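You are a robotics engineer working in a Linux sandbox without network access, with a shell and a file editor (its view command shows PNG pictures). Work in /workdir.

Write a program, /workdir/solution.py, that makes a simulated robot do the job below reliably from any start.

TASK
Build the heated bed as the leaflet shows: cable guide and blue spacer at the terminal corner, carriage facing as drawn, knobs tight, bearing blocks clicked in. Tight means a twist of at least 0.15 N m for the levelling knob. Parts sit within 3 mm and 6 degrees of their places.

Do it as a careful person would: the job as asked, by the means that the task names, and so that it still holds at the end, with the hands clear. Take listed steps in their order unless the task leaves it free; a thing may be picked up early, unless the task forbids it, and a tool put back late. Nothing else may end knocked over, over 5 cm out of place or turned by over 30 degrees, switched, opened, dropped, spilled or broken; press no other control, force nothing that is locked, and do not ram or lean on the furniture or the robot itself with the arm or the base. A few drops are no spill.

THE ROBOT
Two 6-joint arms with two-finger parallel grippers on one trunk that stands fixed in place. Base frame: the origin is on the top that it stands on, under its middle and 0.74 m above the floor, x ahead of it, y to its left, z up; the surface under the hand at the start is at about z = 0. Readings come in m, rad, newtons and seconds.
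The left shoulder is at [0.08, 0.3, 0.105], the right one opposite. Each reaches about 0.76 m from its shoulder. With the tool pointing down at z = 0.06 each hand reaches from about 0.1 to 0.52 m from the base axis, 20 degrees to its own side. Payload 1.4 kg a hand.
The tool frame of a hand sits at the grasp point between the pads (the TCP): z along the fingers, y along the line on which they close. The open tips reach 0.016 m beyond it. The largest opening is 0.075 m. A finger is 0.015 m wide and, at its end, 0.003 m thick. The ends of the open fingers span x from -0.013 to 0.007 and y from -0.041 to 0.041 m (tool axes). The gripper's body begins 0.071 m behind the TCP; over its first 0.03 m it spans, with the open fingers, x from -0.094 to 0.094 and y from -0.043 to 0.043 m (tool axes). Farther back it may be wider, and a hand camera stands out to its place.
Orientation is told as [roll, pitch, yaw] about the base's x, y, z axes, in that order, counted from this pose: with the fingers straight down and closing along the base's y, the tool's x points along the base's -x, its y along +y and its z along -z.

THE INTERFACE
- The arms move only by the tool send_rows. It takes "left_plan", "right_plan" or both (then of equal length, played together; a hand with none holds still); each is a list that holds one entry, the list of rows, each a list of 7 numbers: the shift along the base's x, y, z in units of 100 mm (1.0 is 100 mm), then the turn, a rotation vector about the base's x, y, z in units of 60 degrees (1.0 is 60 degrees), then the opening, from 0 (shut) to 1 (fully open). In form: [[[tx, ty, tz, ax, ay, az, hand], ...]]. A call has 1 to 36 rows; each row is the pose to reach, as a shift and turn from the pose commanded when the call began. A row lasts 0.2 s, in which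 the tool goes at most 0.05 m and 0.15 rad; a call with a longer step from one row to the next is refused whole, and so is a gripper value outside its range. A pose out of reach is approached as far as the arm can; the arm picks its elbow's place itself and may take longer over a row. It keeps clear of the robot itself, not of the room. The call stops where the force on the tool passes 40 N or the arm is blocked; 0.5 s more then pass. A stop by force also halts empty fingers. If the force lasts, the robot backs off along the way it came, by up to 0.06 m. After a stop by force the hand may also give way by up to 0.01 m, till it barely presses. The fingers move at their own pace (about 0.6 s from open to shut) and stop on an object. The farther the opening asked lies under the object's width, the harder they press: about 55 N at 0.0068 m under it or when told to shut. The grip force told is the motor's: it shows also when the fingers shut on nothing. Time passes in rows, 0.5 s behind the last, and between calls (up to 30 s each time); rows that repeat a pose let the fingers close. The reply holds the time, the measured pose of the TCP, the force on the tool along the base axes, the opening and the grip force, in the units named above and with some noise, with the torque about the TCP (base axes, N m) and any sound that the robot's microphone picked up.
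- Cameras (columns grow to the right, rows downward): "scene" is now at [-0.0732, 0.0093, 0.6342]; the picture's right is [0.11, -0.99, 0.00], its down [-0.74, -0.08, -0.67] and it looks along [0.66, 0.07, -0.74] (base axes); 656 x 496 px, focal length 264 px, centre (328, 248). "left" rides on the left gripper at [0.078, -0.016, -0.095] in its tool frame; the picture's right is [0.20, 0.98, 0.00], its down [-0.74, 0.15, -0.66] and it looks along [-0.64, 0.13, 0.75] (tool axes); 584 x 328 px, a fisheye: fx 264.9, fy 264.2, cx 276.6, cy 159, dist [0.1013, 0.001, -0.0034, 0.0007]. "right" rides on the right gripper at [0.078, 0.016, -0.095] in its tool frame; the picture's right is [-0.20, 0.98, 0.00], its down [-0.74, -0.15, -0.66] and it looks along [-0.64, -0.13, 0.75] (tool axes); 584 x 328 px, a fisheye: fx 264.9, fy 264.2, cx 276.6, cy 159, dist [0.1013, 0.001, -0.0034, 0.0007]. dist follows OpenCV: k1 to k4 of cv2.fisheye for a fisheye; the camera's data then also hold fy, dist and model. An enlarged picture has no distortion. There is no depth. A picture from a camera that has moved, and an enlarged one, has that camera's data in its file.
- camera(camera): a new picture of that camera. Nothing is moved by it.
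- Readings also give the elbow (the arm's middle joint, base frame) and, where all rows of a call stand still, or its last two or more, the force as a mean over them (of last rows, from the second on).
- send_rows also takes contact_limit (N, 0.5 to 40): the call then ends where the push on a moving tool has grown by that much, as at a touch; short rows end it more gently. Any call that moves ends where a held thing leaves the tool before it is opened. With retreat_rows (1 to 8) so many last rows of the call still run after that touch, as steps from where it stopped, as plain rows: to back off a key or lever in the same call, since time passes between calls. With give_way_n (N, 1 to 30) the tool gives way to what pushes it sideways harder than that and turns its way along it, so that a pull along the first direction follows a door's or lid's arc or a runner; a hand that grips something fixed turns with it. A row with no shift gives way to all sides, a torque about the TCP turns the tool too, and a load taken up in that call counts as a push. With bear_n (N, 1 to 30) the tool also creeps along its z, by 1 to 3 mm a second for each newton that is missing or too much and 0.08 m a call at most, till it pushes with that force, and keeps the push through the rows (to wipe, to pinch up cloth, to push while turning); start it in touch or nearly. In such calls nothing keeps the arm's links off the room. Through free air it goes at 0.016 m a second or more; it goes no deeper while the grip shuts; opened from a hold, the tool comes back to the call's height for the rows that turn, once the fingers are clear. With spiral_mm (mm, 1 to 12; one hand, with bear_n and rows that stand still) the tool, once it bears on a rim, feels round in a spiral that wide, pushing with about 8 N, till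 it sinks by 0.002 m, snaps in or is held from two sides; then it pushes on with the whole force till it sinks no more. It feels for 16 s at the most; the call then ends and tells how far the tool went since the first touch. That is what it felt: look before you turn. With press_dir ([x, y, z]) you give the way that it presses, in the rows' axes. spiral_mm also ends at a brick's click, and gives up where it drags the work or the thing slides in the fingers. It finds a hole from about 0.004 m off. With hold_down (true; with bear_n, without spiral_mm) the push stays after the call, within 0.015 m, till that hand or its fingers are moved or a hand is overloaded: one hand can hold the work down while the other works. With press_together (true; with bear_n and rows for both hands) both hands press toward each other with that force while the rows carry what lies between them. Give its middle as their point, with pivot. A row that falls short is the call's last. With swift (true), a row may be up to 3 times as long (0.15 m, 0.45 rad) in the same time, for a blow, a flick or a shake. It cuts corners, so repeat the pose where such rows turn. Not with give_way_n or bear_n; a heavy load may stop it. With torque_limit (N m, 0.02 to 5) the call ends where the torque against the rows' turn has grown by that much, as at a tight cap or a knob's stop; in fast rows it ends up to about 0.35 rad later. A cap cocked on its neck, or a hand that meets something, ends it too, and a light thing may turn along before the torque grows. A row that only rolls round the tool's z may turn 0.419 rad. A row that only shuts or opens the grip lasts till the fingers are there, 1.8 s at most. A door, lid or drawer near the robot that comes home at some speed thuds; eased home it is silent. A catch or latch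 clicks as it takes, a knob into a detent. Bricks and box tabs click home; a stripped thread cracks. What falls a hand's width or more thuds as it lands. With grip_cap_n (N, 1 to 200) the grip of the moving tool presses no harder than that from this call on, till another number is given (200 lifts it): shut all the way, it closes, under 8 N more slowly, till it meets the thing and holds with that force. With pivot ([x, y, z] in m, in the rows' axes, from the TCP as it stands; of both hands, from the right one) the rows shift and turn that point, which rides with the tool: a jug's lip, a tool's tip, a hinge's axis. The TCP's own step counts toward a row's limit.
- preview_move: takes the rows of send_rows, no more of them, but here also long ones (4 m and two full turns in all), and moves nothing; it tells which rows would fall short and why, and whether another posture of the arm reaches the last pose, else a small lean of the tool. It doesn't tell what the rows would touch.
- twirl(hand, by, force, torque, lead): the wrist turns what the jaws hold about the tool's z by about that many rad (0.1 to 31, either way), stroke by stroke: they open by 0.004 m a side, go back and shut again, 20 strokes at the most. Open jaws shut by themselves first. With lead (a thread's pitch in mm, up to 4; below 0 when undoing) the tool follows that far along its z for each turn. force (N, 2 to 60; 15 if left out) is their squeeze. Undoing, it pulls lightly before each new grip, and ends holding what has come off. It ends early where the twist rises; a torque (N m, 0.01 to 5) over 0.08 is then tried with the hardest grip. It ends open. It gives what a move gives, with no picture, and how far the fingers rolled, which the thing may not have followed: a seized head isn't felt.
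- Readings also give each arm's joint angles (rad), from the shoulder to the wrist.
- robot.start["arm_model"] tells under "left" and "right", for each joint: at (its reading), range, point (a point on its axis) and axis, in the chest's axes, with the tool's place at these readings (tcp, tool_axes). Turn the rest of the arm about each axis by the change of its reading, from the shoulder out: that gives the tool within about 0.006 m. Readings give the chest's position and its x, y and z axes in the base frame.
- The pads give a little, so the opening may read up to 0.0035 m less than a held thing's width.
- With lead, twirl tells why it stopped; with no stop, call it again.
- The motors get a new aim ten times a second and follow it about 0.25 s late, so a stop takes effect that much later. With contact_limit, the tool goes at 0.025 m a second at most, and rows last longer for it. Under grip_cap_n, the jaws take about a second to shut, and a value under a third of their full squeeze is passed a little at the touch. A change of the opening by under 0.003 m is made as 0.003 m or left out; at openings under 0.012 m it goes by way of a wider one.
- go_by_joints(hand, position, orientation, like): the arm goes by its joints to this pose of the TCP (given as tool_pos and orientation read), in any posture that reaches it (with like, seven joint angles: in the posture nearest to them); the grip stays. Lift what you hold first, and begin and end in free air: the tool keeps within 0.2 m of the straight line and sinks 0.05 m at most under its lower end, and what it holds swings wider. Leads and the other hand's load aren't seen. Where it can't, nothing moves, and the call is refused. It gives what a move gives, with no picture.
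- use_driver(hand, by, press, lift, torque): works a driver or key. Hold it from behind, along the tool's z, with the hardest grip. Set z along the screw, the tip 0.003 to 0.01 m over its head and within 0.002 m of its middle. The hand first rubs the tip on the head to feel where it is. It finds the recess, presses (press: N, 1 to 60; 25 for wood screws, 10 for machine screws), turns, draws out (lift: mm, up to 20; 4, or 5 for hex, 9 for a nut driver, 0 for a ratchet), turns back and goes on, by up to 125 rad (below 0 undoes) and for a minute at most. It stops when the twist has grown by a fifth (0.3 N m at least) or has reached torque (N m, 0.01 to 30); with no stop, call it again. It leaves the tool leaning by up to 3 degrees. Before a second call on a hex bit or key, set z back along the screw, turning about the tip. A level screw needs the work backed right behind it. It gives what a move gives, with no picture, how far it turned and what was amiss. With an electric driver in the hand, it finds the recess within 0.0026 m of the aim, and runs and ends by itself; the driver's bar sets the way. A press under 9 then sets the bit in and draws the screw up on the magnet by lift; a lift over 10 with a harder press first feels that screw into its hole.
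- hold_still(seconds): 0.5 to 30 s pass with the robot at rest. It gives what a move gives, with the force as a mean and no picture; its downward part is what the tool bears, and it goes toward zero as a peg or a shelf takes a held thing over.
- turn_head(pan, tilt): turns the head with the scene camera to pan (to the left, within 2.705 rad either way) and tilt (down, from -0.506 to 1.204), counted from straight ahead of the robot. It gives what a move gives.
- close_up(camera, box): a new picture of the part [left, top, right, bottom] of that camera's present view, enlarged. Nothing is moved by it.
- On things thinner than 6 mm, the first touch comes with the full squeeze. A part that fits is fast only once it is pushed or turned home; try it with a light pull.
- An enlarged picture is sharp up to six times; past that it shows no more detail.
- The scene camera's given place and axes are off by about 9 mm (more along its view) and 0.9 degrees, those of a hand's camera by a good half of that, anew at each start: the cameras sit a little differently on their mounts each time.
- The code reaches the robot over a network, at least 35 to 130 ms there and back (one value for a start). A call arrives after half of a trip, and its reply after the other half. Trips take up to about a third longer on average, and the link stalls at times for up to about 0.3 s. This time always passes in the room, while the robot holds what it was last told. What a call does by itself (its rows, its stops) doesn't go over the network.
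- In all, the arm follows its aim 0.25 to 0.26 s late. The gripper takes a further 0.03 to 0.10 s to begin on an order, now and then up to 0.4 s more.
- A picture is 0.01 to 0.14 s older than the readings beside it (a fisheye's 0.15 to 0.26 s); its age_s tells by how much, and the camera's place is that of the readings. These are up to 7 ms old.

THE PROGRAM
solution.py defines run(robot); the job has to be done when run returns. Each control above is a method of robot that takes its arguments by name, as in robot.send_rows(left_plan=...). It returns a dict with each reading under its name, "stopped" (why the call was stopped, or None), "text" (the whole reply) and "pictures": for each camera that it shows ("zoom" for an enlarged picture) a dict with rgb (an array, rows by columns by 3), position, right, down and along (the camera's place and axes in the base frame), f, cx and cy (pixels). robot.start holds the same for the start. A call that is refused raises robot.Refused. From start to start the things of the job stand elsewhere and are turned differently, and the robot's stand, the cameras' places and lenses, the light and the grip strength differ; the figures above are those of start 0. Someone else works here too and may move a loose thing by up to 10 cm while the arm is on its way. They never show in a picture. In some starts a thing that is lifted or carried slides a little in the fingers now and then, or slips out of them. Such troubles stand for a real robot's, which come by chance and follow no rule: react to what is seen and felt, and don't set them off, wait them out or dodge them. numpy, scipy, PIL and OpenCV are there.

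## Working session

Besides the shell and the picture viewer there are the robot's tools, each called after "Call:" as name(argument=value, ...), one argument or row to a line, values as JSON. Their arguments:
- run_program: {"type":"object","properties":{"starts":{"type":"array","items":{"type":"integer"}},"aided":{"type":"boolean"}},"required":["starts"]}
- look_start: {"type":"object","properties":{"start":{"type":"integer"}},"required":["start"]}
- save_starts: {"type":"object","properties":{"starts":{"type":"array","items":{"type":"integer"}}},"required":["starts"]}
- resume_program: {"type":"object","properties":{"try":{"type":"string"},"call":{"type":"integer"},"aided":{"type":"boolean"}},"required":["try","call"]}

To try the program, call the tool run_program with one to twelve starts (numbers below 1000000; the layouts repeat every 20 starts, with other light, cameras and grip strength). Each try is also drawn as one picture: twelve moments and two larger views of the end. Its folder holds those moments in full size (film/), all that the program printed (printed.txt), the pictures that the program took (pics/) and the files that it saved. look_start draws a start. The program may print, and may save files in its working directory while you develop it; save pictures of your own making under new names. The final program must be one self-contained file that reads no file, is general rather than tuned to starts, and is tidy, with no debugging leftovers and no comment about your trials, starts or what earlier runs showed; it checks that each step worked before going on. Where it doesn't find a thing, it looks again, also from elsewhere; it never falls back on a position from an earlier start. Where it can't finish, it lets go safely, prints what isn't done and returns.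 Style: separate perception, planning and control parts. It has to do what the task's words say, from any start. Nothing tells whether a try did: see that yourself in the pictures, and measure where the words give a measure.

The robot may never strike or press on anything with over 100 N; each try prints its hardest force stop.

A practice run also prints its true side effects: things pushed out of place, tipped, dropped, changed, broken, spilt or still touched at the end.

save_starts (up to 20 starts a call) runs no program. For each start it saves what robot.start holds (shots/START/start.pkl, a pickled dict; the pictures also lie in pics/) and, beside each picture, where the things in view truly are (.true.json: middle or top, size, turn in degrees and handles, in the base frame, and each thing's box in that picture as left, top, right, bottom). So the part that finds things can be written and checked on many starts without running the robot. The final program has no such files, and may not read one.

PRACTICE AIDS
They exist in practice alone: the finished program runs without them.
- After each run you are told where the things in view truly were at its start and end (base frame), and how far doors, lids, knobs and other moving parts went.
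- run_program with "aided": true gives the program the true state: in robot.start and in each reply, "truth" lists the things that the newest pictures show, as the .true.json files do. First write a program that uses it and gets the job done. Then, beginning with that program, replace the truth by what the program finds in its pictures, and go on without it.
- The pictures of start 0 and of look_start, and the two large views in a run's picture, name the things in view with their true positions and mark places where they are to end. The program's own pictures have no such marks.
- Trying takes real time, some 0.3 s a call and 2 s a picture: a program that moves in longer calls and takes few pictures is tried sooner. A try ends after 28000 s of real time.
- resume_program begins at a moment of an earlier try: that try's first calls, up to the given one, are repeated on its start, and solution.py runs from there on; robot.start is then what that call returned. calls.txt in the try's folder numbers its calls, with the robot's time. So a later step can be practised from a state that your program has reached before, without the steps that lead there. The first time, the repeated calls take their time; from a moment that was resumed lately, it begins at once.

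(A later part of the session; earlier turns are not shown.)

```bash
cd /workdir; cat src/20_fit.py src/30_find.py src/35_bench.py src/40_arm.py
```

```text
# ----------------------------------------------------------------------------
# Perception
# ----------------------------------------------------------------------------

Fit = namedtuple("Fit", "pose support count spread")
TABLE_TINT = np.array([1.0, 0.90, 0.71])


def camera_pose(data):
    u, _, v = np.linalg.svd(np.c_[data["right"], data["down"], data["along"]])
    return pose(data["position"], rotation=u @ v)


def white_balance(table_pixels):
    """Channel gains that give the table top its usual tint."""
    pixels = table_pixels.reshape(-1, 3).astype(float)
    pixels = pixels[(pixels[:, 0] > 1.04 * pixels[:, 2]) & (pixels[:, 0] < 2.1 * pixels[:, 2])
                    & (pixels[:, 1] > 70)]
    if len(pixels) < 50:
        return np.ones(3)
    gains = TABLE_TINT / np.median(pixels / pixels[:, 1:2], axis=0)
    return gains / gains[1]


class Picture:
    """An undistorted, white-balanced picture with the camera's pose as it was read."""

    def __init__(self, data, gains):
        self.rgb = (data["rgb"] * gains).astype(np.float32)
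        self.f = data["f"]
        self.middle = np.array([data["cx"], data["cy"]]) - 0.5
        self.size = np.array(self.rgb.shape[1::-1])
        self.read_pose = camera_pose(data)

    def pixels(self, points):
        """Where points of the camera's frame appear."""
        return self.f * points[..., :2] / np.maximum(points[..., 2:], MM) + self.middle

    def shows(self, points, border=4):
        pixels = self.pixels(points)
        return (points[..., 2] > 0.02) & ((pixels >= border) & (pixels < self.size - border)).all(-1)

    def colours(self, pixels):
        grid = pixels.astype(np.float32)
        return cv2.remap(self.rgb, grid[..., 0], grid[..., 1], cv2.INTER_LINEAR, borderMode=cv2.BORDER_REPLICATE)

    def ground_point(self, camera, pixel, height):
        """Where a pixel's sight line comes down to the given height."""
        ray = camera[:3, :3] @ np.r_[(pixel - self.middle) / self.f, 1]
        return camera[:3, 3] + ray * (height - camera[2, 3]) / min(ray[2], -1e-6)

    def window(self, middle, span):
        """The part of the picture around a pixel."""
        part = copy(self)
        part.corner = np.maximum(middle.astype(int) - span, 0)
        part.area = np.s_[part.corner[1]:int(middle[1]) + span, part.corner[0]:int(middle[0]) + span]
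        part.rgb, part.middle = self.rgb[part.area], self.middle - part.corner
        return part

    def cover(self, solids):
        """The mask of the pixels that solids of the camera's frame cover."""
        mask = np.zeros(self.rgb.shape[:2], np.uint8)
        for solid in solids:
            if solid.corners[:, 2].max() > 0.01:
                outline = cv2.convexHull(np.clip(self.pixels(solid.corners), -3e4, 3e4).astype(np.float32))
                outline -= 0.6 * unit(outline - outline.mean(0))
                cv2.fillConvexPoly(mask, (outline * 16).round().astype(np.int32), 1, cv2.LINE_8, 4)
        return mask


def find_edges(picture, pixels, normals, reach, test):
    """Searches along each normal for the colour step that passes the test.

    Returns the offsets in pixels and whether such a step was found.
    """
    depth = 3 if reach < 9 else 6
    steps = np.arange(-reach - depth, reach + depth + 1.0)
    line = pixels[:, None] + steps[None, :, None] * normals[:, None]
    aside = normals[:, None, ::-1] * [1, -1]
    profile = sum(picture.colours(line + k * aside) for k in (-1, 0, 1)) / 3

    def mean(shifts):
        return sum(profile[:, depth + k:depth + k + 2 * reach + 1] for k in shifts) / len(shifts)

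    inner, outer = mean(range(-depth, -1)), mean(range(2, depth + 1))
    passed = test(inner, outer)
    contrast = np.maximum(((mean([1]) - mean([-1])) * unit(outer - inner)).sum(-1), 0)
    offsets = steps[depth:-depth]
    best = np.argmax(passed * np.sqrt(contrast) * np.exp(-0.5 * (offsets / reach) ** 2), axis=1)
    rows = np.arange(len(best))
    window = profile[rows[:, None], best[:, None] + depth + np.arange(-3, 4)]
    rise = np.maximum(np.diff(np.einsum("nkc,nc->nk", window, (outer - inner)[rows, best])), 0)
    weight = np.maximum(rise - 0.3 * rise.max(1, keepdims=True), 0)
    fine = weight @ np.arange(-2.5, 3) / (weight.sum(1) + 1e-9)
    return offsets[best] + fine, (passed[rows, best] > 0.35) & (contrast[rows, best] > 3)


def match_edges(picture, guess, outline, blockers, reach):
    """Pairs the visible edge samples of a model with edges in the picture.

    Each row holds the model's point, the pixel found, the edge's normal and a
    weight, which is nought where nothing was found.
    """
    back = invert(guess)
    eye, blockers = back[:3, 3], placed(blockers, back)
    rows = [np.zeros((0, 8))]
    for edges, test, weight in outline(eye, picture.f, reach):
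        edges = unhidden(edges[picture.shows(apply(guess, edges[:, :3]))], blockers, eye, MM)
        if not len(edges):
            continue
        pixels = picture.pixels(apply(guess, edges[:, :3]))
        along, out = (picture.pixels(apply(guess, edges[:, :3] + 0.1 * MM * unit(edges[:, k:k + 3]))) - pixels
                      for k in (3, 6))
        normals = unit(along[:, ::-1] * [1, -1])
        normals *= np.where((normals * out).sum(1) < 0, -1, 1)[:, None]
        offsets, found = find_edges(picture, pixels, normals, reach, test)
        rows.append(np.c_[edges[:, :3], pixels + offsets[:, None] * normals, normals, weight * found])
    return np.vstack(rows)


def fit_pose(pictures, guess, outline, blockers, leeway, reaches):
    """Fits a model's pose in the camera's frame to pictures taken from one place.

    leeway holds the standard deviations of the guess along and about the
    model's axes; reaches are the search ranges of the rounds, in pixels.
    """
    current = guess
    stiffness = np.diag(1 / np.square(leeway))
    for reach in reaches:
        matches = [match_edges(picture, current, outline, blockers, reach) for picture in pictures]
        focal = np.concatenate([np.full(len(m), p.f) for m, p in zip(matches, pictures)])
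        sights = np.vstack([(m[:, 3:5] - p.middle) / p.f for m, p in zip(matches, pictures)])
        matches = np.vstack(matches)
        points, normals, weights = matches[:, :3], matches[:, 5:7], matches[:, 7]
        if np.count_nonzero(weights) < 12:
            return Fit(guess, 0.0, 0, np.diag(np.square(leeway)))
        scale = max(0.6, reach / 3)
        # Neighbouring samples err alike, so together they count as some hundred independent ones.
        share = min(1.0, 150 / weights.sum()) / (0.6 * scale) ** 2
        for width in (3 * scale, 2 * scale, scale, scale):
            seen = apply(current, points)
            flat = seen[:, :2] / seen[:, 2:]
            errors = focal * ((flat - sights) * normals).sum(1)
            pull = (focal / seen[:, 2])[:, None] * np.c_[normals, -(normals * flat).sum(1)] @ current[:3, :3]
            jacobian = np.c_[pull, np.cross(points, pull)]
            trust = share * weights / (1 + (errors / width) ** 2) ** 2
            normal = jacobian.T @ (jacobian * trust[:, None]) + stiffness
            gradient = jacobian.T @ (trust * errors) + stiffness @ motion_vector(invert(guess) @ current)
            current = current @ motion(-np.linalg.solve(normal, gradient))
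    good = (weights > 0) & (abs(errors) < np.maximum(1.2, 0.3 * MM * focal / seen[:, 2]))
    return Fit(current, good.mean(), int(good.sum()), np.linalg.inv(normal))


def fisheye_box(lens, points):
    """The square part of a hand camera's picture that holds the points of its frame."""
    aside = np.linalg.norm(points[:, :2], axis=1) + 1e-9
    angle = np.arctan2(aside, points[:, 2])
    bent = angle * (1 + sum(k * angle ** (2 * n + 2) for n, k in enumerate(lens["dist"])))
    pixels = points[:, :2] * (bent / aside)[:, None] * [lens["f"], lens["fy"]] + [lens["cx"], lens["cy"]]
    half = np.clip(np.ptp(pixels, axis=0).max() / 2 + 12, 45, 160)
    middle = np.clip((pixels.min(0) + pixels.max(0)) / 2, half, np.array([584, 328]) - half)
    return [int(round(value)) for value in np.r_[middle - half, middle + half]]


Sighting = namedtuple("Sighting", "shape pose overlap")
BENCH_ZONE = np.array([[-0.06, -0.68], [0.74, 0.64]])
CELL = 4 * MM
BLACK, PALE, TABLE = range(3)


def on_bench(points):
    return ((points[..., :2] > BENCH_ZONE[0]) & (points[..., :2] < BENCH_ZONE[1])).all(-1)


def bench_grid():
    x, y = np.meshgrid(*(np.arange(low, high, CELL) for low, high in BENCH_ZONE.T), indexing="ij")
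    return np.stack([x, y, np.full_like(x, 2 * MM)], -1)


def surface_map(picture, camera, blockers):
    """The bench from above: for each cell, whether it is black, pale or bare table (1), not so (-1) or unseen (0)."""
    points = apply(invert(camera), bench_grid())
    pixels = np.clip(picture.pixels(points), 0, picture.size - 1)
    columns, rows = np.moveaxis(pixels.astype(int), -1, 0)
    seen = picture.shows(points) & (picture.cover(blockers)[rows, columns] == 0) & (points[..., 2] < picture.f * 0.004)
    rgb = picture.colours(pixels)
    warm = ramp(warmth(rgb), 0.12, 0.2)
    bare = rgb.mean(-1)[seen & (warm > 0.5)]
    black = ramp(rgb.mean(-1) / (np.median(bare) if len(bare) else 170), 0.42, 0.3)
    classes = np.stack([black, (1 - black) * (1 - warm), (1 - black) * warm])
    return ((2 * classes - 1) * seen).astype(np.float32)


def bed_plan(x, y):
    side = np.maximum(abs(x), abs(y))
    return [(side > 0.068) & (side < 0.106), 0.5 * (side < 0.058), (side > 0.114) & (side < 0.135)]


def carriage_plan(x, y):
    gap = np.min([solid.distance(np.stack([x, y, np.full_like(x, MM)], -1)) for solid in CARRIAGE.plate], axis=0)
    return [0 * x, 0 * x, ((gap > 4 * MM) & (gap < 20 * MM)) * 0.6 - (gap < 0)]


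def leaflet_plan(x, y):
    sheet = (abs(y) < 0.2) & (x > 0) & (x < 0.03)
    around = ((abs(y) < 0.25) & (x < 0) & (x > -0.03)) | ((abs(abs(y) - 0.245) < 0.025) & (abs(x) < 0.03))
    return [0 * x, sheet, around]


def match_plan(surfaces, plan, radius, yaws):
    """The pose at which a plan view fits the surface map best, and the share of it that does."""
    steps = np.arange(-int(radius / CELL), int(radius / CELL) + 1) * CELL
    x, y = np.meshgrid(steps, steps, indexing="ij")
    best = (-np.inf, None)
    for yaw in yaws:
        kernels = np.array(plan(x * np.cos(yaw) + y * np.sin(yaw), y * np.cos(yaw) - x * np.sin(yaw)), np.float32)
        scores = sum(cv2.filter2D(surface, -1, kernel, borderType=cv2.BORDER_CONSTANT)
                     for surface, kernel in zip(surfaces, kernels) if kernel.any()) / abs(kernels).sum()
        if scores.max() > best[0]:
            cell = np.unravel_index(scores.argmax(), scores.shape)
            best = (scores.max(), pose([*(BENCH_ZONE[0] + CELL * np.array(cell)), 0], yaw))
    return best[1], best[0]


def terminal_shown(picture, bed):
    """How red the picture is where a bed of the camera's frame has its terminal."""
    top = apply(bed, np.array([[(x, y, 12) for x in range(-58, -32, 4) for y in (96, 106)]]) * MM)
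    return (RED(picture.colours(picture.pixels(top))) * picture.shows(top)).mean()


def find_flat(shape, picture, camera, blockers, leeway):
    """Searches a picture for the bed or the carriage; returns its fit in the camera's frame, or None."""
    plan = bed_plan if shape is BED else carriage_plan
    rough, share = match_plan(surface_map(picture, camera, blockers), plan, 0.19, np.arange(0, 90, 5) * DEG)
    if share < 0.15:
        return None
    reach = int(np.clip(12 * MM * picture.f / np.linalg.norm(rough[:3, 3] - camera[:3, 3]), 9, 40))
    reaches = (reach, reach, max(6, reach // 2), 5, 3, 3)
    fits = [fit_pose([picture], invert(camera) @ rough @ pose(yaw=quarter * 90 * DEG), shape.outline, blockers,
                     leeway, reaches) for quarter in range(4)]
    merits = np.array([terminal_shown(picture, fit.pose) if shape is BED else fit.support for fit in fits])
    second, best = np.argsort(merits)[-2:]
    clear = merits[best] - merits[second] > (0.3 if shape is BED else 0.06)
    return fits[best] if clear and fits[best].support > 0.55 and fits[best].count > 60 else None


def find_leaflet(surfaces):
    """The middle of the leaflet's lower edge, with x pointing behind it, or None."""
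    place, share = match_plan(surfaces, leaflet_plan, 0.28, np.arange(-40, 41, 2) * DEG)
    return place if share > 0.4 else None


def match_blob(picture, camera, shape, blob, unknown, stances):
    """The resting pose whose silhouette overlaps a blob of pixels best."""
    rows, columns = np.nonzero(blob)
    middle = np.array([columns.mean(), rows.mean()])
    to_camera = invert(camera)
    span = int(1.5 * shape.radius * picture.f / apply(to_camera, picture.ground_point(camera, middle, 0.01))[2]) + 4
    window = picture.window(middle, span)
    blob, known, corner = blob[window.area], ~unknown[window.area], window.corner
    best = Sighting(shape, None, 0.0)
    for stance in stances:
        centre, aim = apply(stance, shape.centre), middle.copy()
        for _ in range(3):
            place = pose(picture.ground_point(camera, aim, centre[2]) - centre) @ stance
            whole = window.cover(placed(shape.fillers + shape.solids, to_camera @ place)) > 0
            rows, columns = np.nonzero(whole & known)
            if len(rows) < 0.45 * whole.sum() or not len(rows):
                break
            overlap = (whole & blob).sum() / ((whole & known) | blob).sum()
            if overlap > best.overlap:
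                best = Sighting(shape, place, overlap)
            aim += middle - corner - [columns.mean(), rows.mean()]
    return best


def upright_stances(shape):
    return [pose(yaw=yaw) for yaw in np.arange(0, shape.period, 15 * DEG)] or [np.eye(4)]


def find_small_parts(picture, camera, blockers, ignored):
    """Sightings of the small parts; ignored tells the places on the table where none can be."""
    unknown = cv2.dilate(picture.cover(blockers), np.ones((5, 5), np.uint8)) > 0
    sightings = []
    for shape in SMALL_SHAPES:
        mask = ((shape.colour(picture.rgb) > 0.5) & ~unknown).astype(np.uint8)
        count, labels, boxes, middles = cv2.connectedComponentsWithStats(mask)
        for label in range(1, count):
            place = picture.ground_point(camera, middles[label], shape.centre[2])
            radius = shape.radius * picture.f / np.linalg.norm(place - camera[:3, 3])
            if radius < 4 or boxes[label, cv2.CC_STAT_AREA] < 0.3 * radius ** 2 or ignored(place):
                continue
            blob = np.zeros(mask.shape, np.uint8)
            contours = cv2.findContours((labels == label).astype(np.uint8), cv2.RETR_EXTERNAL, cv2.CHAIN_APPROX_SIMPLE)
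            blob = cv2.drawContours(blob, contours[0], -1, 1, cv2.FILLED) > 0
            sighting = match_blob(picture, camera, shape, blob, unknown, upright_stances(shape))
            if sighting.overlap > 0.5:
                sightings.append(sighting)
                unknown = unknown | blob
    return sightings


class Part:
    """A loose part and where it was last seen."""

    def __init__(self, shape, place):
        self.shape, self.pose = shape, place


Slot = namedtuple("Slot", "name shape seat entry")


def make_slots():
    """The leaflet's steps.  A seat is in the bed's frame; entry is the height over it at which a part engages."""
    def on_stud(name, shape, stud, height):
        return Slot(name, shape, pose(stud + height * UP), STUD_TOP - height)

    deck = BED_TOP + TALL_SPACER.height
    return [[on_stud("cable guide", GUIDE, STUDS[0], BED_TOP)],
            [on_stud("blue spacer", SHORT_SPACER, STUDS[0], deck - SHORT_SPACER.height)],
            [on_stud(f"orange spacer {k}", TALL_SPACER, STUDS[k], BED_TOP) for k in (1, 2, 3)],
            [on_stud("carriage", CARRIAGE, np.zeros(3), deck)],
            [on_stud(f"knob {k + 1}", KNOB, STUDS[k], deck + 3 * MM) for k in range(4)],
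            [Slot(f"bearing block {k + 1}", BLOCK, pose(POCKETS[k] + deck * UP), POCKET_DEPTH) for k in range(3)]]


class Bench:
    """What is known of the things on the table."""

    def __init__(self):
        self.bed = self.leaflet = None
        self.steps, self.loose, self.mounted = make_slots(), [], []

    def parts(self, shape):
        return [part for part in self.loose if part.shape is shape]

    def mounted_solids(self, bed):
        return [solid for slot in self.mounted for solid in placed(slot.shape.rough, bed @ slot.seat)]

    def solids(self, without=None):
        """The rough solids of everything on the table."""
        solids = placed(BED.rough, self.bed) + self.mounted_solids(self.bed)
        if self.leaflet is not None:
            solids.append(LEAFLET.moved(self.leaflet))
        return solids + [solid for part in self.loose if part is not without
                         for solid in placed(part.shape.rough, part.pose)]

    def out_of_bounds(self, point):
        """Whether a point lies off the bench or is only the place of a drawing on the leaflet."""
        if self.leaflet is not None:
            behind, aside, _ = apply(invert(self.leaflet), point)
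            if behind > 0 and abs(aside) < 0.22 + 0.6 * behind:
                return True
        return not on_bench(point)

    def update(self, picture, camera, blockers):
        """Brings the list of small loose parts up to date with a picture; returns the parts that it shows."""
        to_camera = invert(camera)
        fixed = placed(BED.raised[1:] + self.mounted_solids(np.eye(4)), to_camera @ self.bed)
        blockers = blockers + [solid for solid in fixed if solid.radius < 0.04]
        hidden = picture.cover(blockers) > 0
        shown = []
        for sighting in find_small_parts(picture, camera, blockers, self.out_of_bounds):
            near = [part for part in self.parts(sighting.shape)
                    if part not in shown and ground_gap(part.pose, sighting.pose) < 0.03]
            if not near:
                near = [Part(sighting.shape, sighting.pose)]
                self.loose += near
            shown.append(min(near, key=lambda part: ground_gap(part.pose, sighting.pose)))
            shown[-1].pose = sighting.pose
        for part in [part for part in self.loose if part not in shown and part.shape.colour]:
            hull = part.shape.hull.moved(to_camera @ part.pose)
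            area = picture.cover([hull]) > 0
            if picture.shows(hull.corners).all() and area.sum() > 80 and hidden[area].mean() < 0.3:
                if part.shape.colour(picture.rgb[area]).mean() < 0.1:
                    self.loose.remove(part)
        return shown


# ----------------------------------------------------------------------------
# Planning
# ----------------------------------------------------------------------------

JOINTS = [0, 1, 3, 4, 5, 6]
FINGERS_DOWN = np.diag([-1.0, 1.0, -1.0])
JOINT_MARGIN = 0.07
LEAST_ELBOW_BEND = 0.45


def tool_pose(position, yaw, tilt):
    """The fingers point down and lean by tilt toward the heading yaw; they close across it."""
    return pose(position, yaw) @ turned([0, -tilt, 0]) @ pose(rotation=FINGERS_DOWN)


def tool_yaw(tool):
    return np.arctan2(-tool[..., 0, 1], tool[..., 1, 1])


class Arm:
    """The kinematics of one arm, as it reads and as it truly is.

    The true tool is the read one with an offset on each joint and on the arm's
    base; the camera has an offset on its mount.  All are found by calibrate.
    """

    SPREADS = np.repeat([0.05, 5 * MM, 0.007, 20 * MM, 0.01], [6, 3, 3, 3, 3])

    def __init__(self, model, chest, mount):
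        self.home, self.limits = np.array(model["at"])[JOINTS], np.array(model["range"])[JOINTS]
        self.points = np.array(model["point"])[JOINTS] + chest
        self.axes = unit(np.array(model["axis"])[JOINTS])
        self.tool = pose(np.array(model["tcp"]) + chest, rotation=np.array(model["tool_axes"]).T)
        self.tool[:3, :3] = Rotation.from_matrix(self.tool[:3, :3]).as_matrix()
        self.foot = self.points[0] * [1, 1, 0]
        self.read_mount = mount
        self.set_errors(np.zeros(18))

    def set_errors(self, errors):
        self.errors = errors
        self.offsets, self.base = errors[:6], motion(errors[12:])
        self.mount = self.read_mount @ motion(errors[6:12])

    def links(self, joints):
        """How each link has moved from its home, for rows of joint angles."""
        moves, current = [], np.eye(4)
        for point, axis, angle in zip(self.points, self.axes, np.moveaxis(joints - self.home, -1, 0)):
            cross = np.cross(np.eye(3), axis)
            angle = np.asarray(angle)[..., None, None]
            turn = np.eye(3) + np.sin(angle) * cross + (1 - np.cos(angle)) * (cross @ cross)
            step = np.zeros(turn.shape[:-2] + (4, 4))
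            step[..., :3, :3], step[..., :3, 3], step[..., 3, 3] = turn, point - turn @ point, 1
            current = current @ step
            moves.append(current)
        return np.stack(moves, -3)

    def read_tool(self, joints):
        return self.links(joints)[..., -1, :, :] @ self.tool

    def true_tool(self, joints):
        return self.base @ self.read_tool(joints + self.offsets)

    def skeleton(self, joints):
        """The points on the joints' axes, from the base out."""
        moves = self.base @ self.links(joints + self.offsets)
        return np.einsum("...kij,kj->...ki", moves[..., :3, :3], self.points) + moves[..., :3, 3]

    def solve(self, tools, seed=None):
        """The readings that bring the true tool to each pose, and how far they stay inside their ranges."""
        goals = invert(self.base) @ np.reshape(tools, (-1, 4, 4))
        if seed is None:
            joints = np.tile(self.home, (len(goals), 1))
            away = goals[:, :3, 3] - self.foot
            joints[:, 0] = np.arctan2(away[:, 1], away[:, 0])
            joints[:, 5] = wrap(joints[:, 0] - tool_yaw(goals))
        else:
            joints = np.broadcast_to(seed + self.offsets, (len(goals), 6)).copy()
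        for _ in range(25):
            moves = self.links(joints)
            tool = moves[:, -1] @ self.tool
            miss = np.c_[goals[:, :3, 3] - tool[:, :3, 3], 0.2 * rotation_vector(goals @ tool.transpose(0, 2, 1))]
            if abs(miss).max() < 1e-6:
                break
            axes = np.einsum("nkij,kj->nki", moves[..., :3, :3], self.axes)
            points = np.einsum("nkij,kj->nki", moves[..., :3, :3], self.points) + moves[..., :3, 3]
            columns = np.concatenate([np.cross(axes, tool[:, None, :3, 3] - points), 0.2 * axes], -1)
            step = np.linalg.solve(columns @ columns.transpose(0, 2, 1) + 1e-5 * np.eye(6), columns @ miss[..., None])
            joints += step[..., 0] / np.maximum(1, abs(step).max(1) / 0.4)
        middles = self.limits.mean(1)
        joints = middles + wrap(joints - self.offsets - middles)
        room = np.minimum(joints - self.limits[:, 0], self.limits[:, 1] - joints)
        room[:, 2] = np.minimum(room[:, 2], joints[:, 2] - LEAST_ELBOW_BEND)
        return joints, np.where(np.linalg.norm(miss, axis=1) < 0.2 * MM, room.min(1), -1.0)

    def calibrate(self, views):
        """Fits the errors to views, each of joint readings and the camera's true pose."""
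        joints, cameras = (np.array(column) for column in zip(*views))

        def misfit(scaled):
            self.set_errors(scaled * self.SPREADS)
            gaps = invert(self.true_tool(joints) @ self.mount) @ cameras
            return np.c_[gaps[:, :3, 3] / (0.7 * MM), rotation_vector(gaps) / (0.2 * DEG)]

        def residuals(scaled):
            values = misfit(scaled).ravel()
            return np.r_[values / (1 + (values / 2) ** 2) ** 0.25, scaled]

        return np.linalg.norm(misfit(least_squares(residuals, self.errors / self.SPREADS).x), axis=1)
```

```bash
cd /workdir; cat src/50_plan.py; cat dev/dbg.py dev/build.py dev/x3.py dev/xk.py dev/x6.py dev/x7.py
```

```text
class Cluster:
    """Solids packed for quick distance checks."""

    def __init__(self, solids):
        self.planes = np.vstack([solid.planes for solid in solids]).astype(np.float32)
        self.starts = np.cumsum([0] + [len(solid.planes) for solid in solids[:-1]])
        self.corners = np.vstack([solid.corners for solid in solids])
        ends = np.vstack([solid.corners[solid.seams] for solid in solids])
        self.points = np.vstack([self.corners] + [ends[:, 0] + share * (ends[:, 1] - ends[:, 0])
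                                                  for share in (0.2, 0.4, 0.6, 0.8)])

    def distance(self, points):
        heights = self.planes[:, :3] @ points.T.astype(np.float32) + self.planes[:, 3:]
        return np.maximum.reduceat(heights, self.starts).min()

    def clearance(self, place, room):
        """A lower bound of the gap between these solids, at a pose, and those of the room."""
        return min(room.distance(apply(place, self.points)), self.distance(apply(invert(place), room.corners)))


@lru_cache(maxsize=None)
def hand_body(opening):
    return Cluster(fingers(opening) + WRIST)


def loaded_body(opening, shape, in_tool):
    return Cluster(fingers(opening) + WRIST + placed(shape.rough, in_tool))


# How a shape is taken: where the fingertips come, the yaws of the tool with the width across, and the squeeze in N.
Grip = namedtuple("Grip", "point widths squeeze")
GRIPS = {
    GUIDE: Grip((0, 19.5, 5), {90: 18, -90: 18}, 20),
    SHORT_SPACER: Grip((0, 0, 4), {0: 16}, 4),
    TALL_SPACER: Grip((0, 0, 5.5), {0: 16}, 4),
    CARRIAGE: Grip((0, 0, 11), {90: 16, -90: 16}, 50),
    KNOB: Grip((0, 0, 3.5), {0: 40}, 25),
    BLOCK: Grip((0, 0, 11), {0: 32, 90: 22, 22: 38, -22: 38, 45: 39, -45: 39, 68: 33, -68: 33}, 40),
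}
TILTS = np.array([-24, -12, 0, 8, 15, 22, 28, 35, 42]) * DEG
TAKING_GAP, LEAVING_GAP = 14 * MM, 6 * MM
LOOK_HEIGHT, ENTRY_GAP = 40 * MM, 12 * MM

Hold = namedtuple("Hold", "arm yaw tilt")
Stance = namedtuple("Stance", "merit hold place tool")
Leg = namedtuple("Leg", "part take leave slot")


def grasp_offset(shape, hold):
    """The tool's pose in the frame of the part that it holds."""
    tip = (np.array(GRIPS[shape].point) + 5.5 * abs(np.sin(hold.tilt)) * UP) * MM
    return tool_pose(tip, hold.yaw * DEG, hold.tilt) @ pose([-0.5 * MM, 0, -FINGER_TIP])


def grip_width(shape, hold):
    return GRIPS[shape].widths[hold.yaw] * MM


def twins(shape, place):
    """The poses in which a shape looks the same as in this one."""
    return np.array([place @ pose(yaw=yaw) for yaw in np.arange(0, 2 * np.pi - 0.01, shape.period or 15 * DEG)])


class Planner:
    """Chooses hands, grasps and ways.  permits(arm, joints) asks the robot whether it can take these postures."""

    def __init__(self, bench, arms, permits):
        self.bench, self.arms, self.permits = bench, arms, permits
        self.refused = []

    def room(self, without=None, near=None):
        solids = self.bench.solids(without) + placed(MAST, self.arms[0].base)
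        solids += [solid for arm in self.arms for solid in placed(TURRET, arm.base @ pose(arm.foot))]
        if near is not None:
            solids.sort(key=lambda solid: solid.distance(near))
            solids = solids[:1] + [solid for solid in solids[1:] if solid.distance(near) < 0.17]
        return Cluster(solids)

    def ease(self, hold, tools, rises):
        """The merit of each tool pose for the arm's joints, -inf where it can't move straight through the rises."""
        joints, room = hold.arm.solve(tools)
        for rise in rises:
            lifted = tools.copy()
            lifted[:, 2, 3] += rise
            room = np.minimum(room, hold.arm.solve(lifted, joints)[1])
        merit = np.minimum(room, 0.3) / 0.3 - 0.2 * abs(joints[:, 5]) - 1.5 * abs(hold.tilt - 10 * DEG)
        merit -= abs(np.sin(2 * hold.yaw * DEG)) * 1.5
        for arm, tool in self.refused:
            if arm is hold.arm:
                merit -= 2 * ((np.linalg.norm(tools[:, :3, 3] - tool[:3, 3], axis=1) < 0.02)
                              & (np.linalg.norm(tools[:, :3, :3] - tool[:3, :3], axis=(1, 2)) < 0.3))
        return np.where(room > JOINT_MARGIN, merit, -np.inf)

    def stances(self, shape, hold, places, gap, rise, room, present=None):
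        """The best few ways to have the part at one of the places in this hold, the best first."""
        if ground_gap(places[0], pose(hold.arm.foot)) > 0.68:
            return []
        tools = places @ grasp_offset(shape, hold)
        merits = self.ease(hold, tools, [rise])
        if present is not None:
            merits += np.linalg.norm(tools[:, :3, :3] - present[:3, :3], axis=(1, 2)) < 0.35
        body, found = hand_body(grip_width(shape, hold) + gap), []
        behind_tips = body.corners[body.corners[:, 2] < 0]
        for index in np.argsort(-merits)[:np.isfinite(merits).sum()]:
            if len(found) >= 3 and found[2].merit >= merits[index]:
                break
            tool = tools[index]
            clearance = min(body.clearance(tool, room), body.clearance(raised(tool, rise), room),
                            apply(tool, behind_tips)[:, 2].min())
            if clearance > 1.5 * MM:
                found.append(Stance(merits[index] - 2 * ramp(clearance, 8 * MM, 0), hold, places[index], tool))
                found.sort(key=lambda stance: -stance.merit)
        return found

    def holds(self, shape):
        return [Hold(arm, yaw, tilt) for arm in self.arms for yaw in GRIPS[shape].widths for tilt in TILTS]

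    def takes(self, part, tool=None):
        """The ways to take a part; those that need little change from the tool's pose are preferred."""
        room = self.room(part, part.pose[:3, 3])
        places = twins(part.shape, part.pose)
        return [stance for hold in self.holds(part.shape)
                for stance in self.stances(part.shape, hold, places, TAKING_GAP, LOOK_HEIGHT / 2, room, tool)]

    def mountings(self, slot, holds):
        seat = self.bench.bed @ slot.seat
        room = self.room(None, seat[:3, 3])
        return [stance for hold in holds for stance in
                self.stances(slot.shape, hold, twins(slot.shape, seat), LEAVING_GAP, slot.entry + ENTRY_GAP, room)]

    def allowed(self, stance, verdicts):
        """Whether the robot's own guard lets the arm take a stance; it is only asked near the robot's body."""
        key = id(stance)
        if key not in verdicts:
            arm, tool = stance.hold.arm, stance.tool
            axes = np.array([other.foot for other in self.arms] + [np.zeros(3)])
            offsets = (axes - tool[:3, 3]) * [1, 1, 0]
            nearest = offsets[np.argmin(np.linalg.norm(offsets, axis=1))]
            postures = arm.solve([raised(tool, LOOK_HEIGHT / 2), tool, pose(unit(nearest) * 4 * MM - 8 * MM * UP) @ tool])
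            close = np.linalg.norm(nearest) < 0.24 or abs(postures[0][1, 0]) > 70 * DEG
            verdicts[key] = not close or self.permits(arm, postures[0])
        return verdicts[key]

    def first_allowed(self, choices):
        """Of (merit, stances, ...) tuples, the best one whose stances are all allowed."""
        verdicts = {}
        for choice in sorted(choices, key=lambda choice: -choice[0]):
            if len(verdicts) < 60 and all(self.allowed(stance, verdicts) for stance in choice[1]):
                return choice
        return None

    def leg(self, parts, slot, tool=None):
        """The next move of one of the parts: to the slot, or else to a spot from which a hand can go on."""
        leaves = self.mountings(slot, [hold for hold in self.holds(slot.shape) if hold.yaw % 90 == 0])
        if not leaves:
            raise Trouble(f"no hand reaches the place of the {slot.name}")
        takes = [(part, take) for part in parts for take in self.takes(part, tool)]
        direct = self.first_allowed([(take.merit + 1.5 * leave.merit - ground_gap(take.place, leave.place),
                                      (take, leave), part)
                                     for part, take in takes for leave in leaves if take.hold == leave.hold])
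        if direct and direct[0] > -4.5:
            return Leg(direct[2], *direct[1], slot)
        relay = self.relay(takes, leaves)
        if not relay and not direct:
            raise Trouble(f"no hand can take a {slot.shape.name} where it lies")
        return relay or Leg(direct[2], *direct[1], slot)

    def free_spots(self, part):
        """Places on the table with room for the part, the nearest first."""
        solids = self.bench.solids(part) + MAST + [solid for arm in self.arms for solid in placed(TURRET, pose(arm.foot))]
        spots = np.array([(x, y, 2 * MM) for x in np.arange(0.11, 0.5, 0.025) for y in np.arange(-0.45, 0.53, 0.025)])
        gaps = np.min([solid.distance(spots + height * UP) for solid in solids for height in (0, 0.02)], axis=0)
        spots = spots[gaps > part.shape.radius + (8 * MM if part.shape is CARRIAGE else 22 * MM)] * [1, 1, 0]
        return spots[np.argsort(np.linalg.norm(spots - part.pose[:3, 3], axis=1))]

    def relay(self, takes, leaves):
        """A move to a free spot, at which one of the holds that serve the slot can take the part again."""
        choices = []
        leaves = sorted(leaves, key=lambda leave: -leave.merit)
        onwards = {leave.hold[:2]: leave for leave in reversed(leaves) if leave.merit > leaves[0].merit - 1}
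        for arm in self.arms:
            first = self.first_allowed([(take.merit - ground_gap(take.place, leaves[0].place), [take], part)
                                        for part, take in takes if take.hold.arm is arm])
            if first:
                choices += [choice for onward in onwards.values()
                            for choice in self.relay_spots(first[2], first[1][0], onward)]
        best = self.first_allowed(choices)
        return best and Leg(best[2], best[3], best[1][0], None)

    def relay_spots(self, part, take, onward):
        shape, spots = part.shape, self.free_spots(part)
        for hold in (take.hold, onward.hold):
            spots = spots[np.linalg.norm(spots - hold.arm.foot, axis=1) < 0.52]
        choices = []
        for spot in spots[:60:2]:
            places = np.array([pose(spot - apply(pose(yaw=yaw), shape.centre) * [1, 1, 0], yaw)
                               for yaw in np.arange(0, 360, 30) * DEG])
            merits = self.ease(take.hold, places @ grasp_offset(shape, take.hold), [LOOK_HEIGHT])
            again = self.ease(onward.hold, places @ grasp_offset(shape, onward.hold), [LOOK_HEIGHT])
            turns = round(shape.period / (30 * DEG)) or 1
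            merits += np.tile(again.reshape(-1, turns).max(0), 12 // turns)
            if np.isfinite(merits.max()):
                place, room = places[merits.argmax()], self.room(part, spot)
                pair = (self.stances(shape, take.hold, place[None], TAKING_GAP, LOOK_HEIGHT, room)[:1]
                        + self.stances(shape, onward.hold, twins(shape, place), TAKING_GAP, LOOK_HEIGHT, room)[:1])
                if len(pair) == 2:
                    way = ground_gap(part.pose, place) + ground_gap(place, onward.place)
                    choices.append((sum(stance.merit for stance in (take, onward, *pair)) - 2 * way, pair, part, take))
            if len(choices) >= 8:
                break
        return choices

    @staticmethod
    def lofted(arm, joints, body, height, radius=np.inf):
        """A posture near this one in which the hand is at least that high and at most that far out."""
        tool = arm.true_tool(joints)
        out = (tool[:3, 3] - arm.foot) * [1, 1, 0]
        options = []
        for lean, back in product((0, 0.12, 0.25, 0.4), (0, 0.03, 0.07, 0.12, -0.04)):
            option = advanced(tool, np.r_[-unit(out) * max(back, np.linalg.norm(out) - radius),
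                                          lean * np.cross(unit(out), UP)])
            options.append((lean / 4 + abs(back), raised(option, max(0, height - apply(option, body.corners)[:, 2].min()))))
        options.sort(key=lambda option: option[0])
        postures, room = arm.solve([option[1] for option in options], joints)
        return postures[np.argmax(room > 0.03)] if room.max() > 0.03 else joints

    def route(self, arm, start, goal, body, without=None):
        """Waypoints of a way through free air, as low and as direct as the things around allow."""
        room = self.room(without)

        def clearance(joints):
            tool = arm.true_tool(joints)
            return min(body.clearance(tool, room), apply(tool, body.corners)[:, 2].min())

        wanted = min(14 * MM, clearance(start) - MM, clearance(goal) - MM)
        best = (-np.inf, None)
        for radius, height in product((np.inf, 0.42, 0.28), (0, 0.045, 0.06, 0.08, 0.11)):
            path = [self.lofted(arm, start, body, height), self.lofted(arm, start, body, height, radius),
                    self.lofted(arm, goal, body, height, radius), self.lofted(arm, goal, body, height), goal]
            path = [b for a, b in zip([start] + path, path) if abs(b - a).max() > 1e-3] or [goal]
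            gap = np.inf
            for a, b in zip([start] + path, path):
                for joints in np.linspace(a, b, 2 + int((abs(b - a) * [8, 6, 5, 3, 3, 2]).sum() * 2))[1:]:
                    gap = min(gap, clearance(joints)) if gap > best[0] else gap
            if gap >= wanted:
                return path
            best = max(best, (gap, path), key=lambda entry: entry[0])
        if best[0] < min(wanted, 2 * MM):
            raise Trouble("no clear way for the hand")
        return best[1]


import pickle, time, traceback
from PIL import Image
np.set_printoptions(precision=2, suppress=True, linewidth=200)
_LOG = open("log.txt", "a")
_T0 = time.time()
_N = [0, 0]
LAST = [None]


def log(*a):
    print(*[("%.2f" % x if isinstance(x, (float, np.floating)) else x) for x in a], file=_LOG, flush=True)


def pstr(T):
    return "[%.1f %.1f %.1f | %.1f %.1f]" % (*(T[:3, 3] / MM), yaw_of(T) / DEG, lean_of(T) / DEG)


def trace(hand, changes, options):
    r = hand.reply
    T = hand.tool
    log("   .%d t%.1f %s n%d d%s at%s y%.1f F%s w%.1f/%.0f" % (_N[1], r["time"], hand.side[0], len(changes), changes[-1][:3] / MM, T[:3, 3] / MM, tool_yaw(T) / DEG, hand.force, hand.width / MM, r[hand.side + "_finger_force"]), "Tz%.2f" % r[hand.side + "_ft_torque"][2],
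        options or "", r["stopped"] or "", [l for l in r["text"].splitlines() if not re.match(r"time|left|right|chest|head", l)] or "")


def shot(name, pic, *fits):
    im = pic.rgb.clip(0, 255).astype("u1").copy()
    for T, outline, blockers in fits:
        for r in match_edges(pic, T, outline, list(blockers), 3):
            u = pic.pixels(apply(T, r[:3]))
            cv2.circle(im, tuple(int(v) for v in u.round()), 1, (0, 255, 0) if r[7] > 0 and abs((u - r[3:5]) @ r[5:7]) < 1.2 else (255, 0, 255), -1)
    _N[0] += 1
    Image.fromarray(im).save("d%03d_%s.jpg" % (_N[0], name.replace(" ", "_")), quality=90)
    return "d%03d" % _N[0]


class Counted:
    def __init__(s, robot):
        s._r = robot
        s.start = robot.start
        s.Refused = robot.Refused

    def __getattr__(s, k):
        f = getattr(s._r, k)

        def g(**kw):
            r = f(**kw)
            _N[1] += 1
            LAST[0] = r
            return r
        return g


_SHAPES = {s.name: s for s in (BED, CARRIAGE) + SMALL_SHAPES}
_SAVED = []


def _pack(x, job):
    if isinstance(x, Shape):
        return ("@shape", x.name)
    if isinstance(x, Arm):
        return ("@arm", [h.arm for h in job.hands].index(x))
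    if isinstance(x, Part):
        return ("@part", x.shape.name, x.pose)
    if isinstance(x, Slot):
        return ("@slot", x.name)
    if isinstance(x, tuple) and hasattr(x, "_fields"):
        return ("@nt", type(x).__name__, [_pack(v, job) for v in x])
    return x


def _unpack(x, job):
    if isinstance(x, tuple) and x and isinstance(x[0], str):
        if x[0] == "@shape":
            return _SHAPES[x[1]]
        if x[0] == "@arm":
            return job.hands[x[1]].arm
        if x[0] == "@part":
            return Part(_SHAPES[x[1]], x[2])
        if x[0] == "@slot":
            return slot_named(job, x[1])
        if x[0] == "@nt":
            return globals()[x[1]](*[_unpack(v, job) for v in x[2]])
    return x


def slot_named(job, name):
    return next(s for step in job.bench.steps for s in step if s.name == name)


def checkpoint(job, name):
    """state as plain data, for resume_program"""
    d = dict(calls=_N[1], time=max(h.reply.get("time", 0) for h in job.hands), bed=job.bench.bed, leaflet=job.bench.leaflet, head=(job.head.error, job.head.gains),
             loose=[(p.shape.name, p.pose) for p in job.bench.loose], mounted=[s.name for s in job.bench.mounted],
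             hands=[dict(errors=h.arm.errors, joints=h.joints, opening=h.opening, parked=h.parked, width=h.width, load=_pack(h.load, job)) for h in job.hands])
    if not _SAVED:
        _SAVED.append(1)
        pickle.dump(job.robot.start, open("ck_start.pkl", "wb"))
    pickle.dump(d, open("ck_%s.pkl" % name.replace(" ", "_"), "wb"))
    log("CHECKPOINT", name, "calls", _N[1], "time", d["time"], "real %.0f" % (time.time() - _T0))


def restore(robot, start, d):
    reply = robot.start
    robot.start = start
    _N[1] = d["calls"]
    job = Job(robot)
    job.bench.bed, job.bench.leaflet = d["bed"], d["leaflet"]
    job.head.error, job.head.gains = d["head"]
    job.bench.loose += [Part(_SHAPES[n], p) for n, p in d["loose"]]
    job.bench.mounted += [slot_named(job, n) for n in d["mounted"]]
    reply = robot.hold_still(seconds=0.5)
    for h, e in zip(job.hands, d["hands"]):
        h.arm.set_errors(e["errors"])
        h.opening, h.parked, h.load = e["opening"], e["parked"], _unpack(e.get("load"), job)
        h.note(reply)
    return job


def begin(robot):
    robot = Counted(robot)
    if CK:
        return restore(robot, *CK)
    job = Job(robot)
    job.prepare()
    checkpoint(job, "prepared")
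    return job
"""build.py [extra.py ...] [ck.pkl]: dev build (with debug, optionally with an embedded checkpoint); build.py final: stripped"""
import sys,glob,re,os,pickle,zlib,base64
import numpy as np
os.chdir('/workdir')
files=sorted(glob.glob('src/*.py'))
if sys.argv[1:]==['final']:
    s=''.join(open(f).read() for f in files)
    s=''.join(l for l in s.splitlines(True) if '#dbg' not in l)
else:
    s=''.join(open(f).read() for f in files+['dev/dbg.py']+[a for a in sys.argv[1:] if a.endswith('.py')])
    ck=[a for a in sys.argv[1:] if a.endswith('.pkl')]
    if ck:
        d=pickle.load(open(ck[0],'rb')); st=pickle.load(open(os.path.dirname(ck[0])+'/ck_start.pkl','rb'))
        st.pop('truth',None)
        for k,p in st['pictures'].items():
            r=np.zeros_like(p['rgb']); 
            if k!='scene': r[:120,150:420]=p['rgb'][:120,150:420]
            p['rgb']=r
        blob=base64.b64encode(zlib.compress(pickle.dumps((st,d)))).decode()
        s+='\nimport base64, zlib\nCK = pickle.loads(zlib.decompress(base64.b64decode("%s")))\n'%blob
        print('resume at call',d['calls'],'of',os.path.dirname(ck[0]))
    else: s+='\nCK = None\n'
compile(s,'solution.py','exec');open('solution.py','w').write(s);print(len(s.splitlines()),'lines')


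def run(robot):
    job = begin(robot)
    try:
        for step in job.steps()[:4]:
            for slot in step:
                if slot.name not in [s.name for s in job.bench.mounted]:
                    job.fill(slot)
                    checkpoint(job, slot.name)
    except Exception:
        log(traceback.format_exc())
        print("failed")


def knob_z(job, hand, slot, note=""):
    wide = hand.picture()
    t = [x for x in (LAST[0].get("truth") or []) if "knob" in x["name"] or "heated" in x["name"]]
    log("KNOB", note, [(x["name"][:3], x["centre"], x["yaw"], x["tilt"]) for x in t if x["centre"][2] > 0.01], shot("k", wide))


def about(point, angle):
    return pose(point) @ pose(yaw=angle) @ pose(-point)


def swing(hand, axis, angle, sink=0.0, **options):
    n = max(1, int(np.ceil(abs(angle) / (7 * DEG))))
    tools = [raised(about(axis, angle * k / n) @ hand.tool, -sink * k / n) for k in range(1, n + 1)]
    js, joints = [], hand.joints
    for t in tools:
        joints = hand.arm.solve(t, joints)[0][0]
        js.append(joints)
    return hand.follow(js, **options)




def knob_z(job, hand, slot, note=""):
    wide = hand.picture()
    t = [x for x in (LAST[0].get("truth") or []) if "knob" in x["name"] or "heated" in x["name"]]
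    log("KNOB", note, [(x["name"][:3], x["centre"], x["yaw"], x["tilt"]) for x in t if x["centre"][2] > 0.01], shot("k", wide))


def about(point, angle):
    return pose(point) @ pose(yaw=angle) @ pose(-point)


def swing(hand, axis, angle, sink=0.0, **options):
    n = max(1, int(np.ceil(abs(angle) / (7 * DEG))))
    tools = [raised(about(axis, angle * k / n) @ hand.tool, -sink * k / n) for k in range(1, n + 1)]
    js, joints = [], hand.joints
    for t in tools:
        joints = hand.arm.solve(t, joints)[0][0]
        js.append(joints)
    return hand.follow(js, **options)


def run(robot):
    global TILTS
    job = begin(robot)
    try:
        if job.hands[1].load:
            job.mount(job.hands[1], slot_named(job, "carriage"))
            checkpoint(job, "carriage")
        slot = slot_named(job, "knob 3")
        TILTS = np.array([0.0])
        hand = job.take(slot)
        leg = hand.load.leg
        seat = job.bench.bed @ slot.seat
        # start at the counter-clockwise end
        best = None
        for k in range(12):
            place = leg.leave.place @ pose(yaw=k * 30 * DEG)
            j, room = hand.arm.solve(place @ invert(hand.load.in_tool))
            if room[0] > 0.1 and (best is None or j[0][5] < best[0]):
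                best = (j[0][5], place)
        log("start roll", best[0])
        hand.load = hand.load._replace(leg=leg._replace(leave=leg.leave._replace(place=best[1])))
        checkpoint(job, "held knob")
        goal = job.line_up(hand, slot)
        point = apply(hand.load.in_tool, np.zeros(3))
        axis = apply(goal, point)
        off = lambda: (apply(hand.tool, point) - axis) / MM
        hand.lower(raised(goal, slot.entry + 4 * MM), 3 * MM)
        hand.centre(raised(goal, slot.entry + 2 * MM), 0.5 * MM, 6, 0.5 * MM, point)
        ok = hand.lower(raised(goal, -3 * MM), 2 * MM, 4.5)
        log("TOUCH", ok, off(), hand.force)
        checkpoint(job, "touch")
        knob_z(job, hand, slot)
        for stroke in range(8):
            for k in range(6 if stroke < 2 else 2):
                st = swing(hand, apply(hand.tool, point), (-30 if stroke < 2 else -90) * DEG, 0.3 * MM)
                log("TURN", stroke, k, off(), hand.force, hand.reply[hand.side + "_ft_torque"], hand.joints[5])
            knob_z(job, hand, slot)
            if stroke == 0:
                while hand.force[2] > 2:
                    hand.shift(np.r_[0, 0, 2 * MM, 0, 0, 0])
                log("EASED", off())
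            z = off()[2] * MM
            hand.grip(48 * MM)
            log("OPEN", off())
            swing(hand, apply(hand.tool, point), 180 * DEG)
            g = raised(goal, z)
            hand.go(g)
            hand.centre(g, 0.8 * MM, 3, 0, point)
            log("BACK", off())
            knob_z(job, hand, slot)
            hand.grip(0, grip_cap_n=25)
            log("SHUT", off(), hand.force)
    except Exception:
        log(traceback.format_exc())
        print("failed")


def run(robot):
    job = begin(robot)
    try:
        slot = slot_named(job, "knob 3")
        hand = job.hands[0]
        goal = job.line_up(hand, slot)
        bed0 = job.bench.bed.copy()
        point = apply(hand.load.in_tool, np.zeros(3))
        axis = apply(goal, point)
        load0 = hand.load

        def look(note):
            hand.send([np.zeros(6)])
            wide = hand.picture()
            held = apply(hand.tool @ hand.load.in_tool, slot.shape.hull.corners)
            close = hand.picture(np.vstack([held, around(axis, 0.03)]))
            job.see_load(hand, [close])
            bed = job.see_bed(hand, wide, close)
            seen = apply(hand.tool @ hand.load.in_tool, np.zeros(3)) - apply(bed, slot.seat[:3, 3])
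            read = apply(hand.tool, point) - axis
            t = [x["centre"] for x in (LAST[0].get("truth") or []) if "knob" in x["name"] and x["centre"][2] > 0.02]
            log("CMP", note, "roll %.2f" % hand.joints[5], "read", read / MM, "seen", seen / MM, "diff", (seen - read) / MM, "true", (np.array(t) - [0.2409, 0.0067, 0.0315]) / MM if t else "", "F", hand.force, "in", hand.load.in_tool[:3, 3] / MM)

        g = raised(goal, slot.entry + 8 * MM)
        hand.centre(g, 0.5 * MM, 5, 0.5 * MM, point)
        look("centred")
        for d in ((5, 0), (-5, 0), (-5, 0), (5, 0), (0, 5), (0, -5), (0, -5), (0, 5)):
            hand.shift(np.r_[np.array(d) * MM, 0, 0, 0, 0])
            look(str(d))
        for a in [-35] * 6 + [35] * 6:
            swing(hand, apply(hand.tool, point), a * DEG)
            look("turn %d" % a)
    except Exception:
        log(traceback.format_exc())
        print("failed")
```

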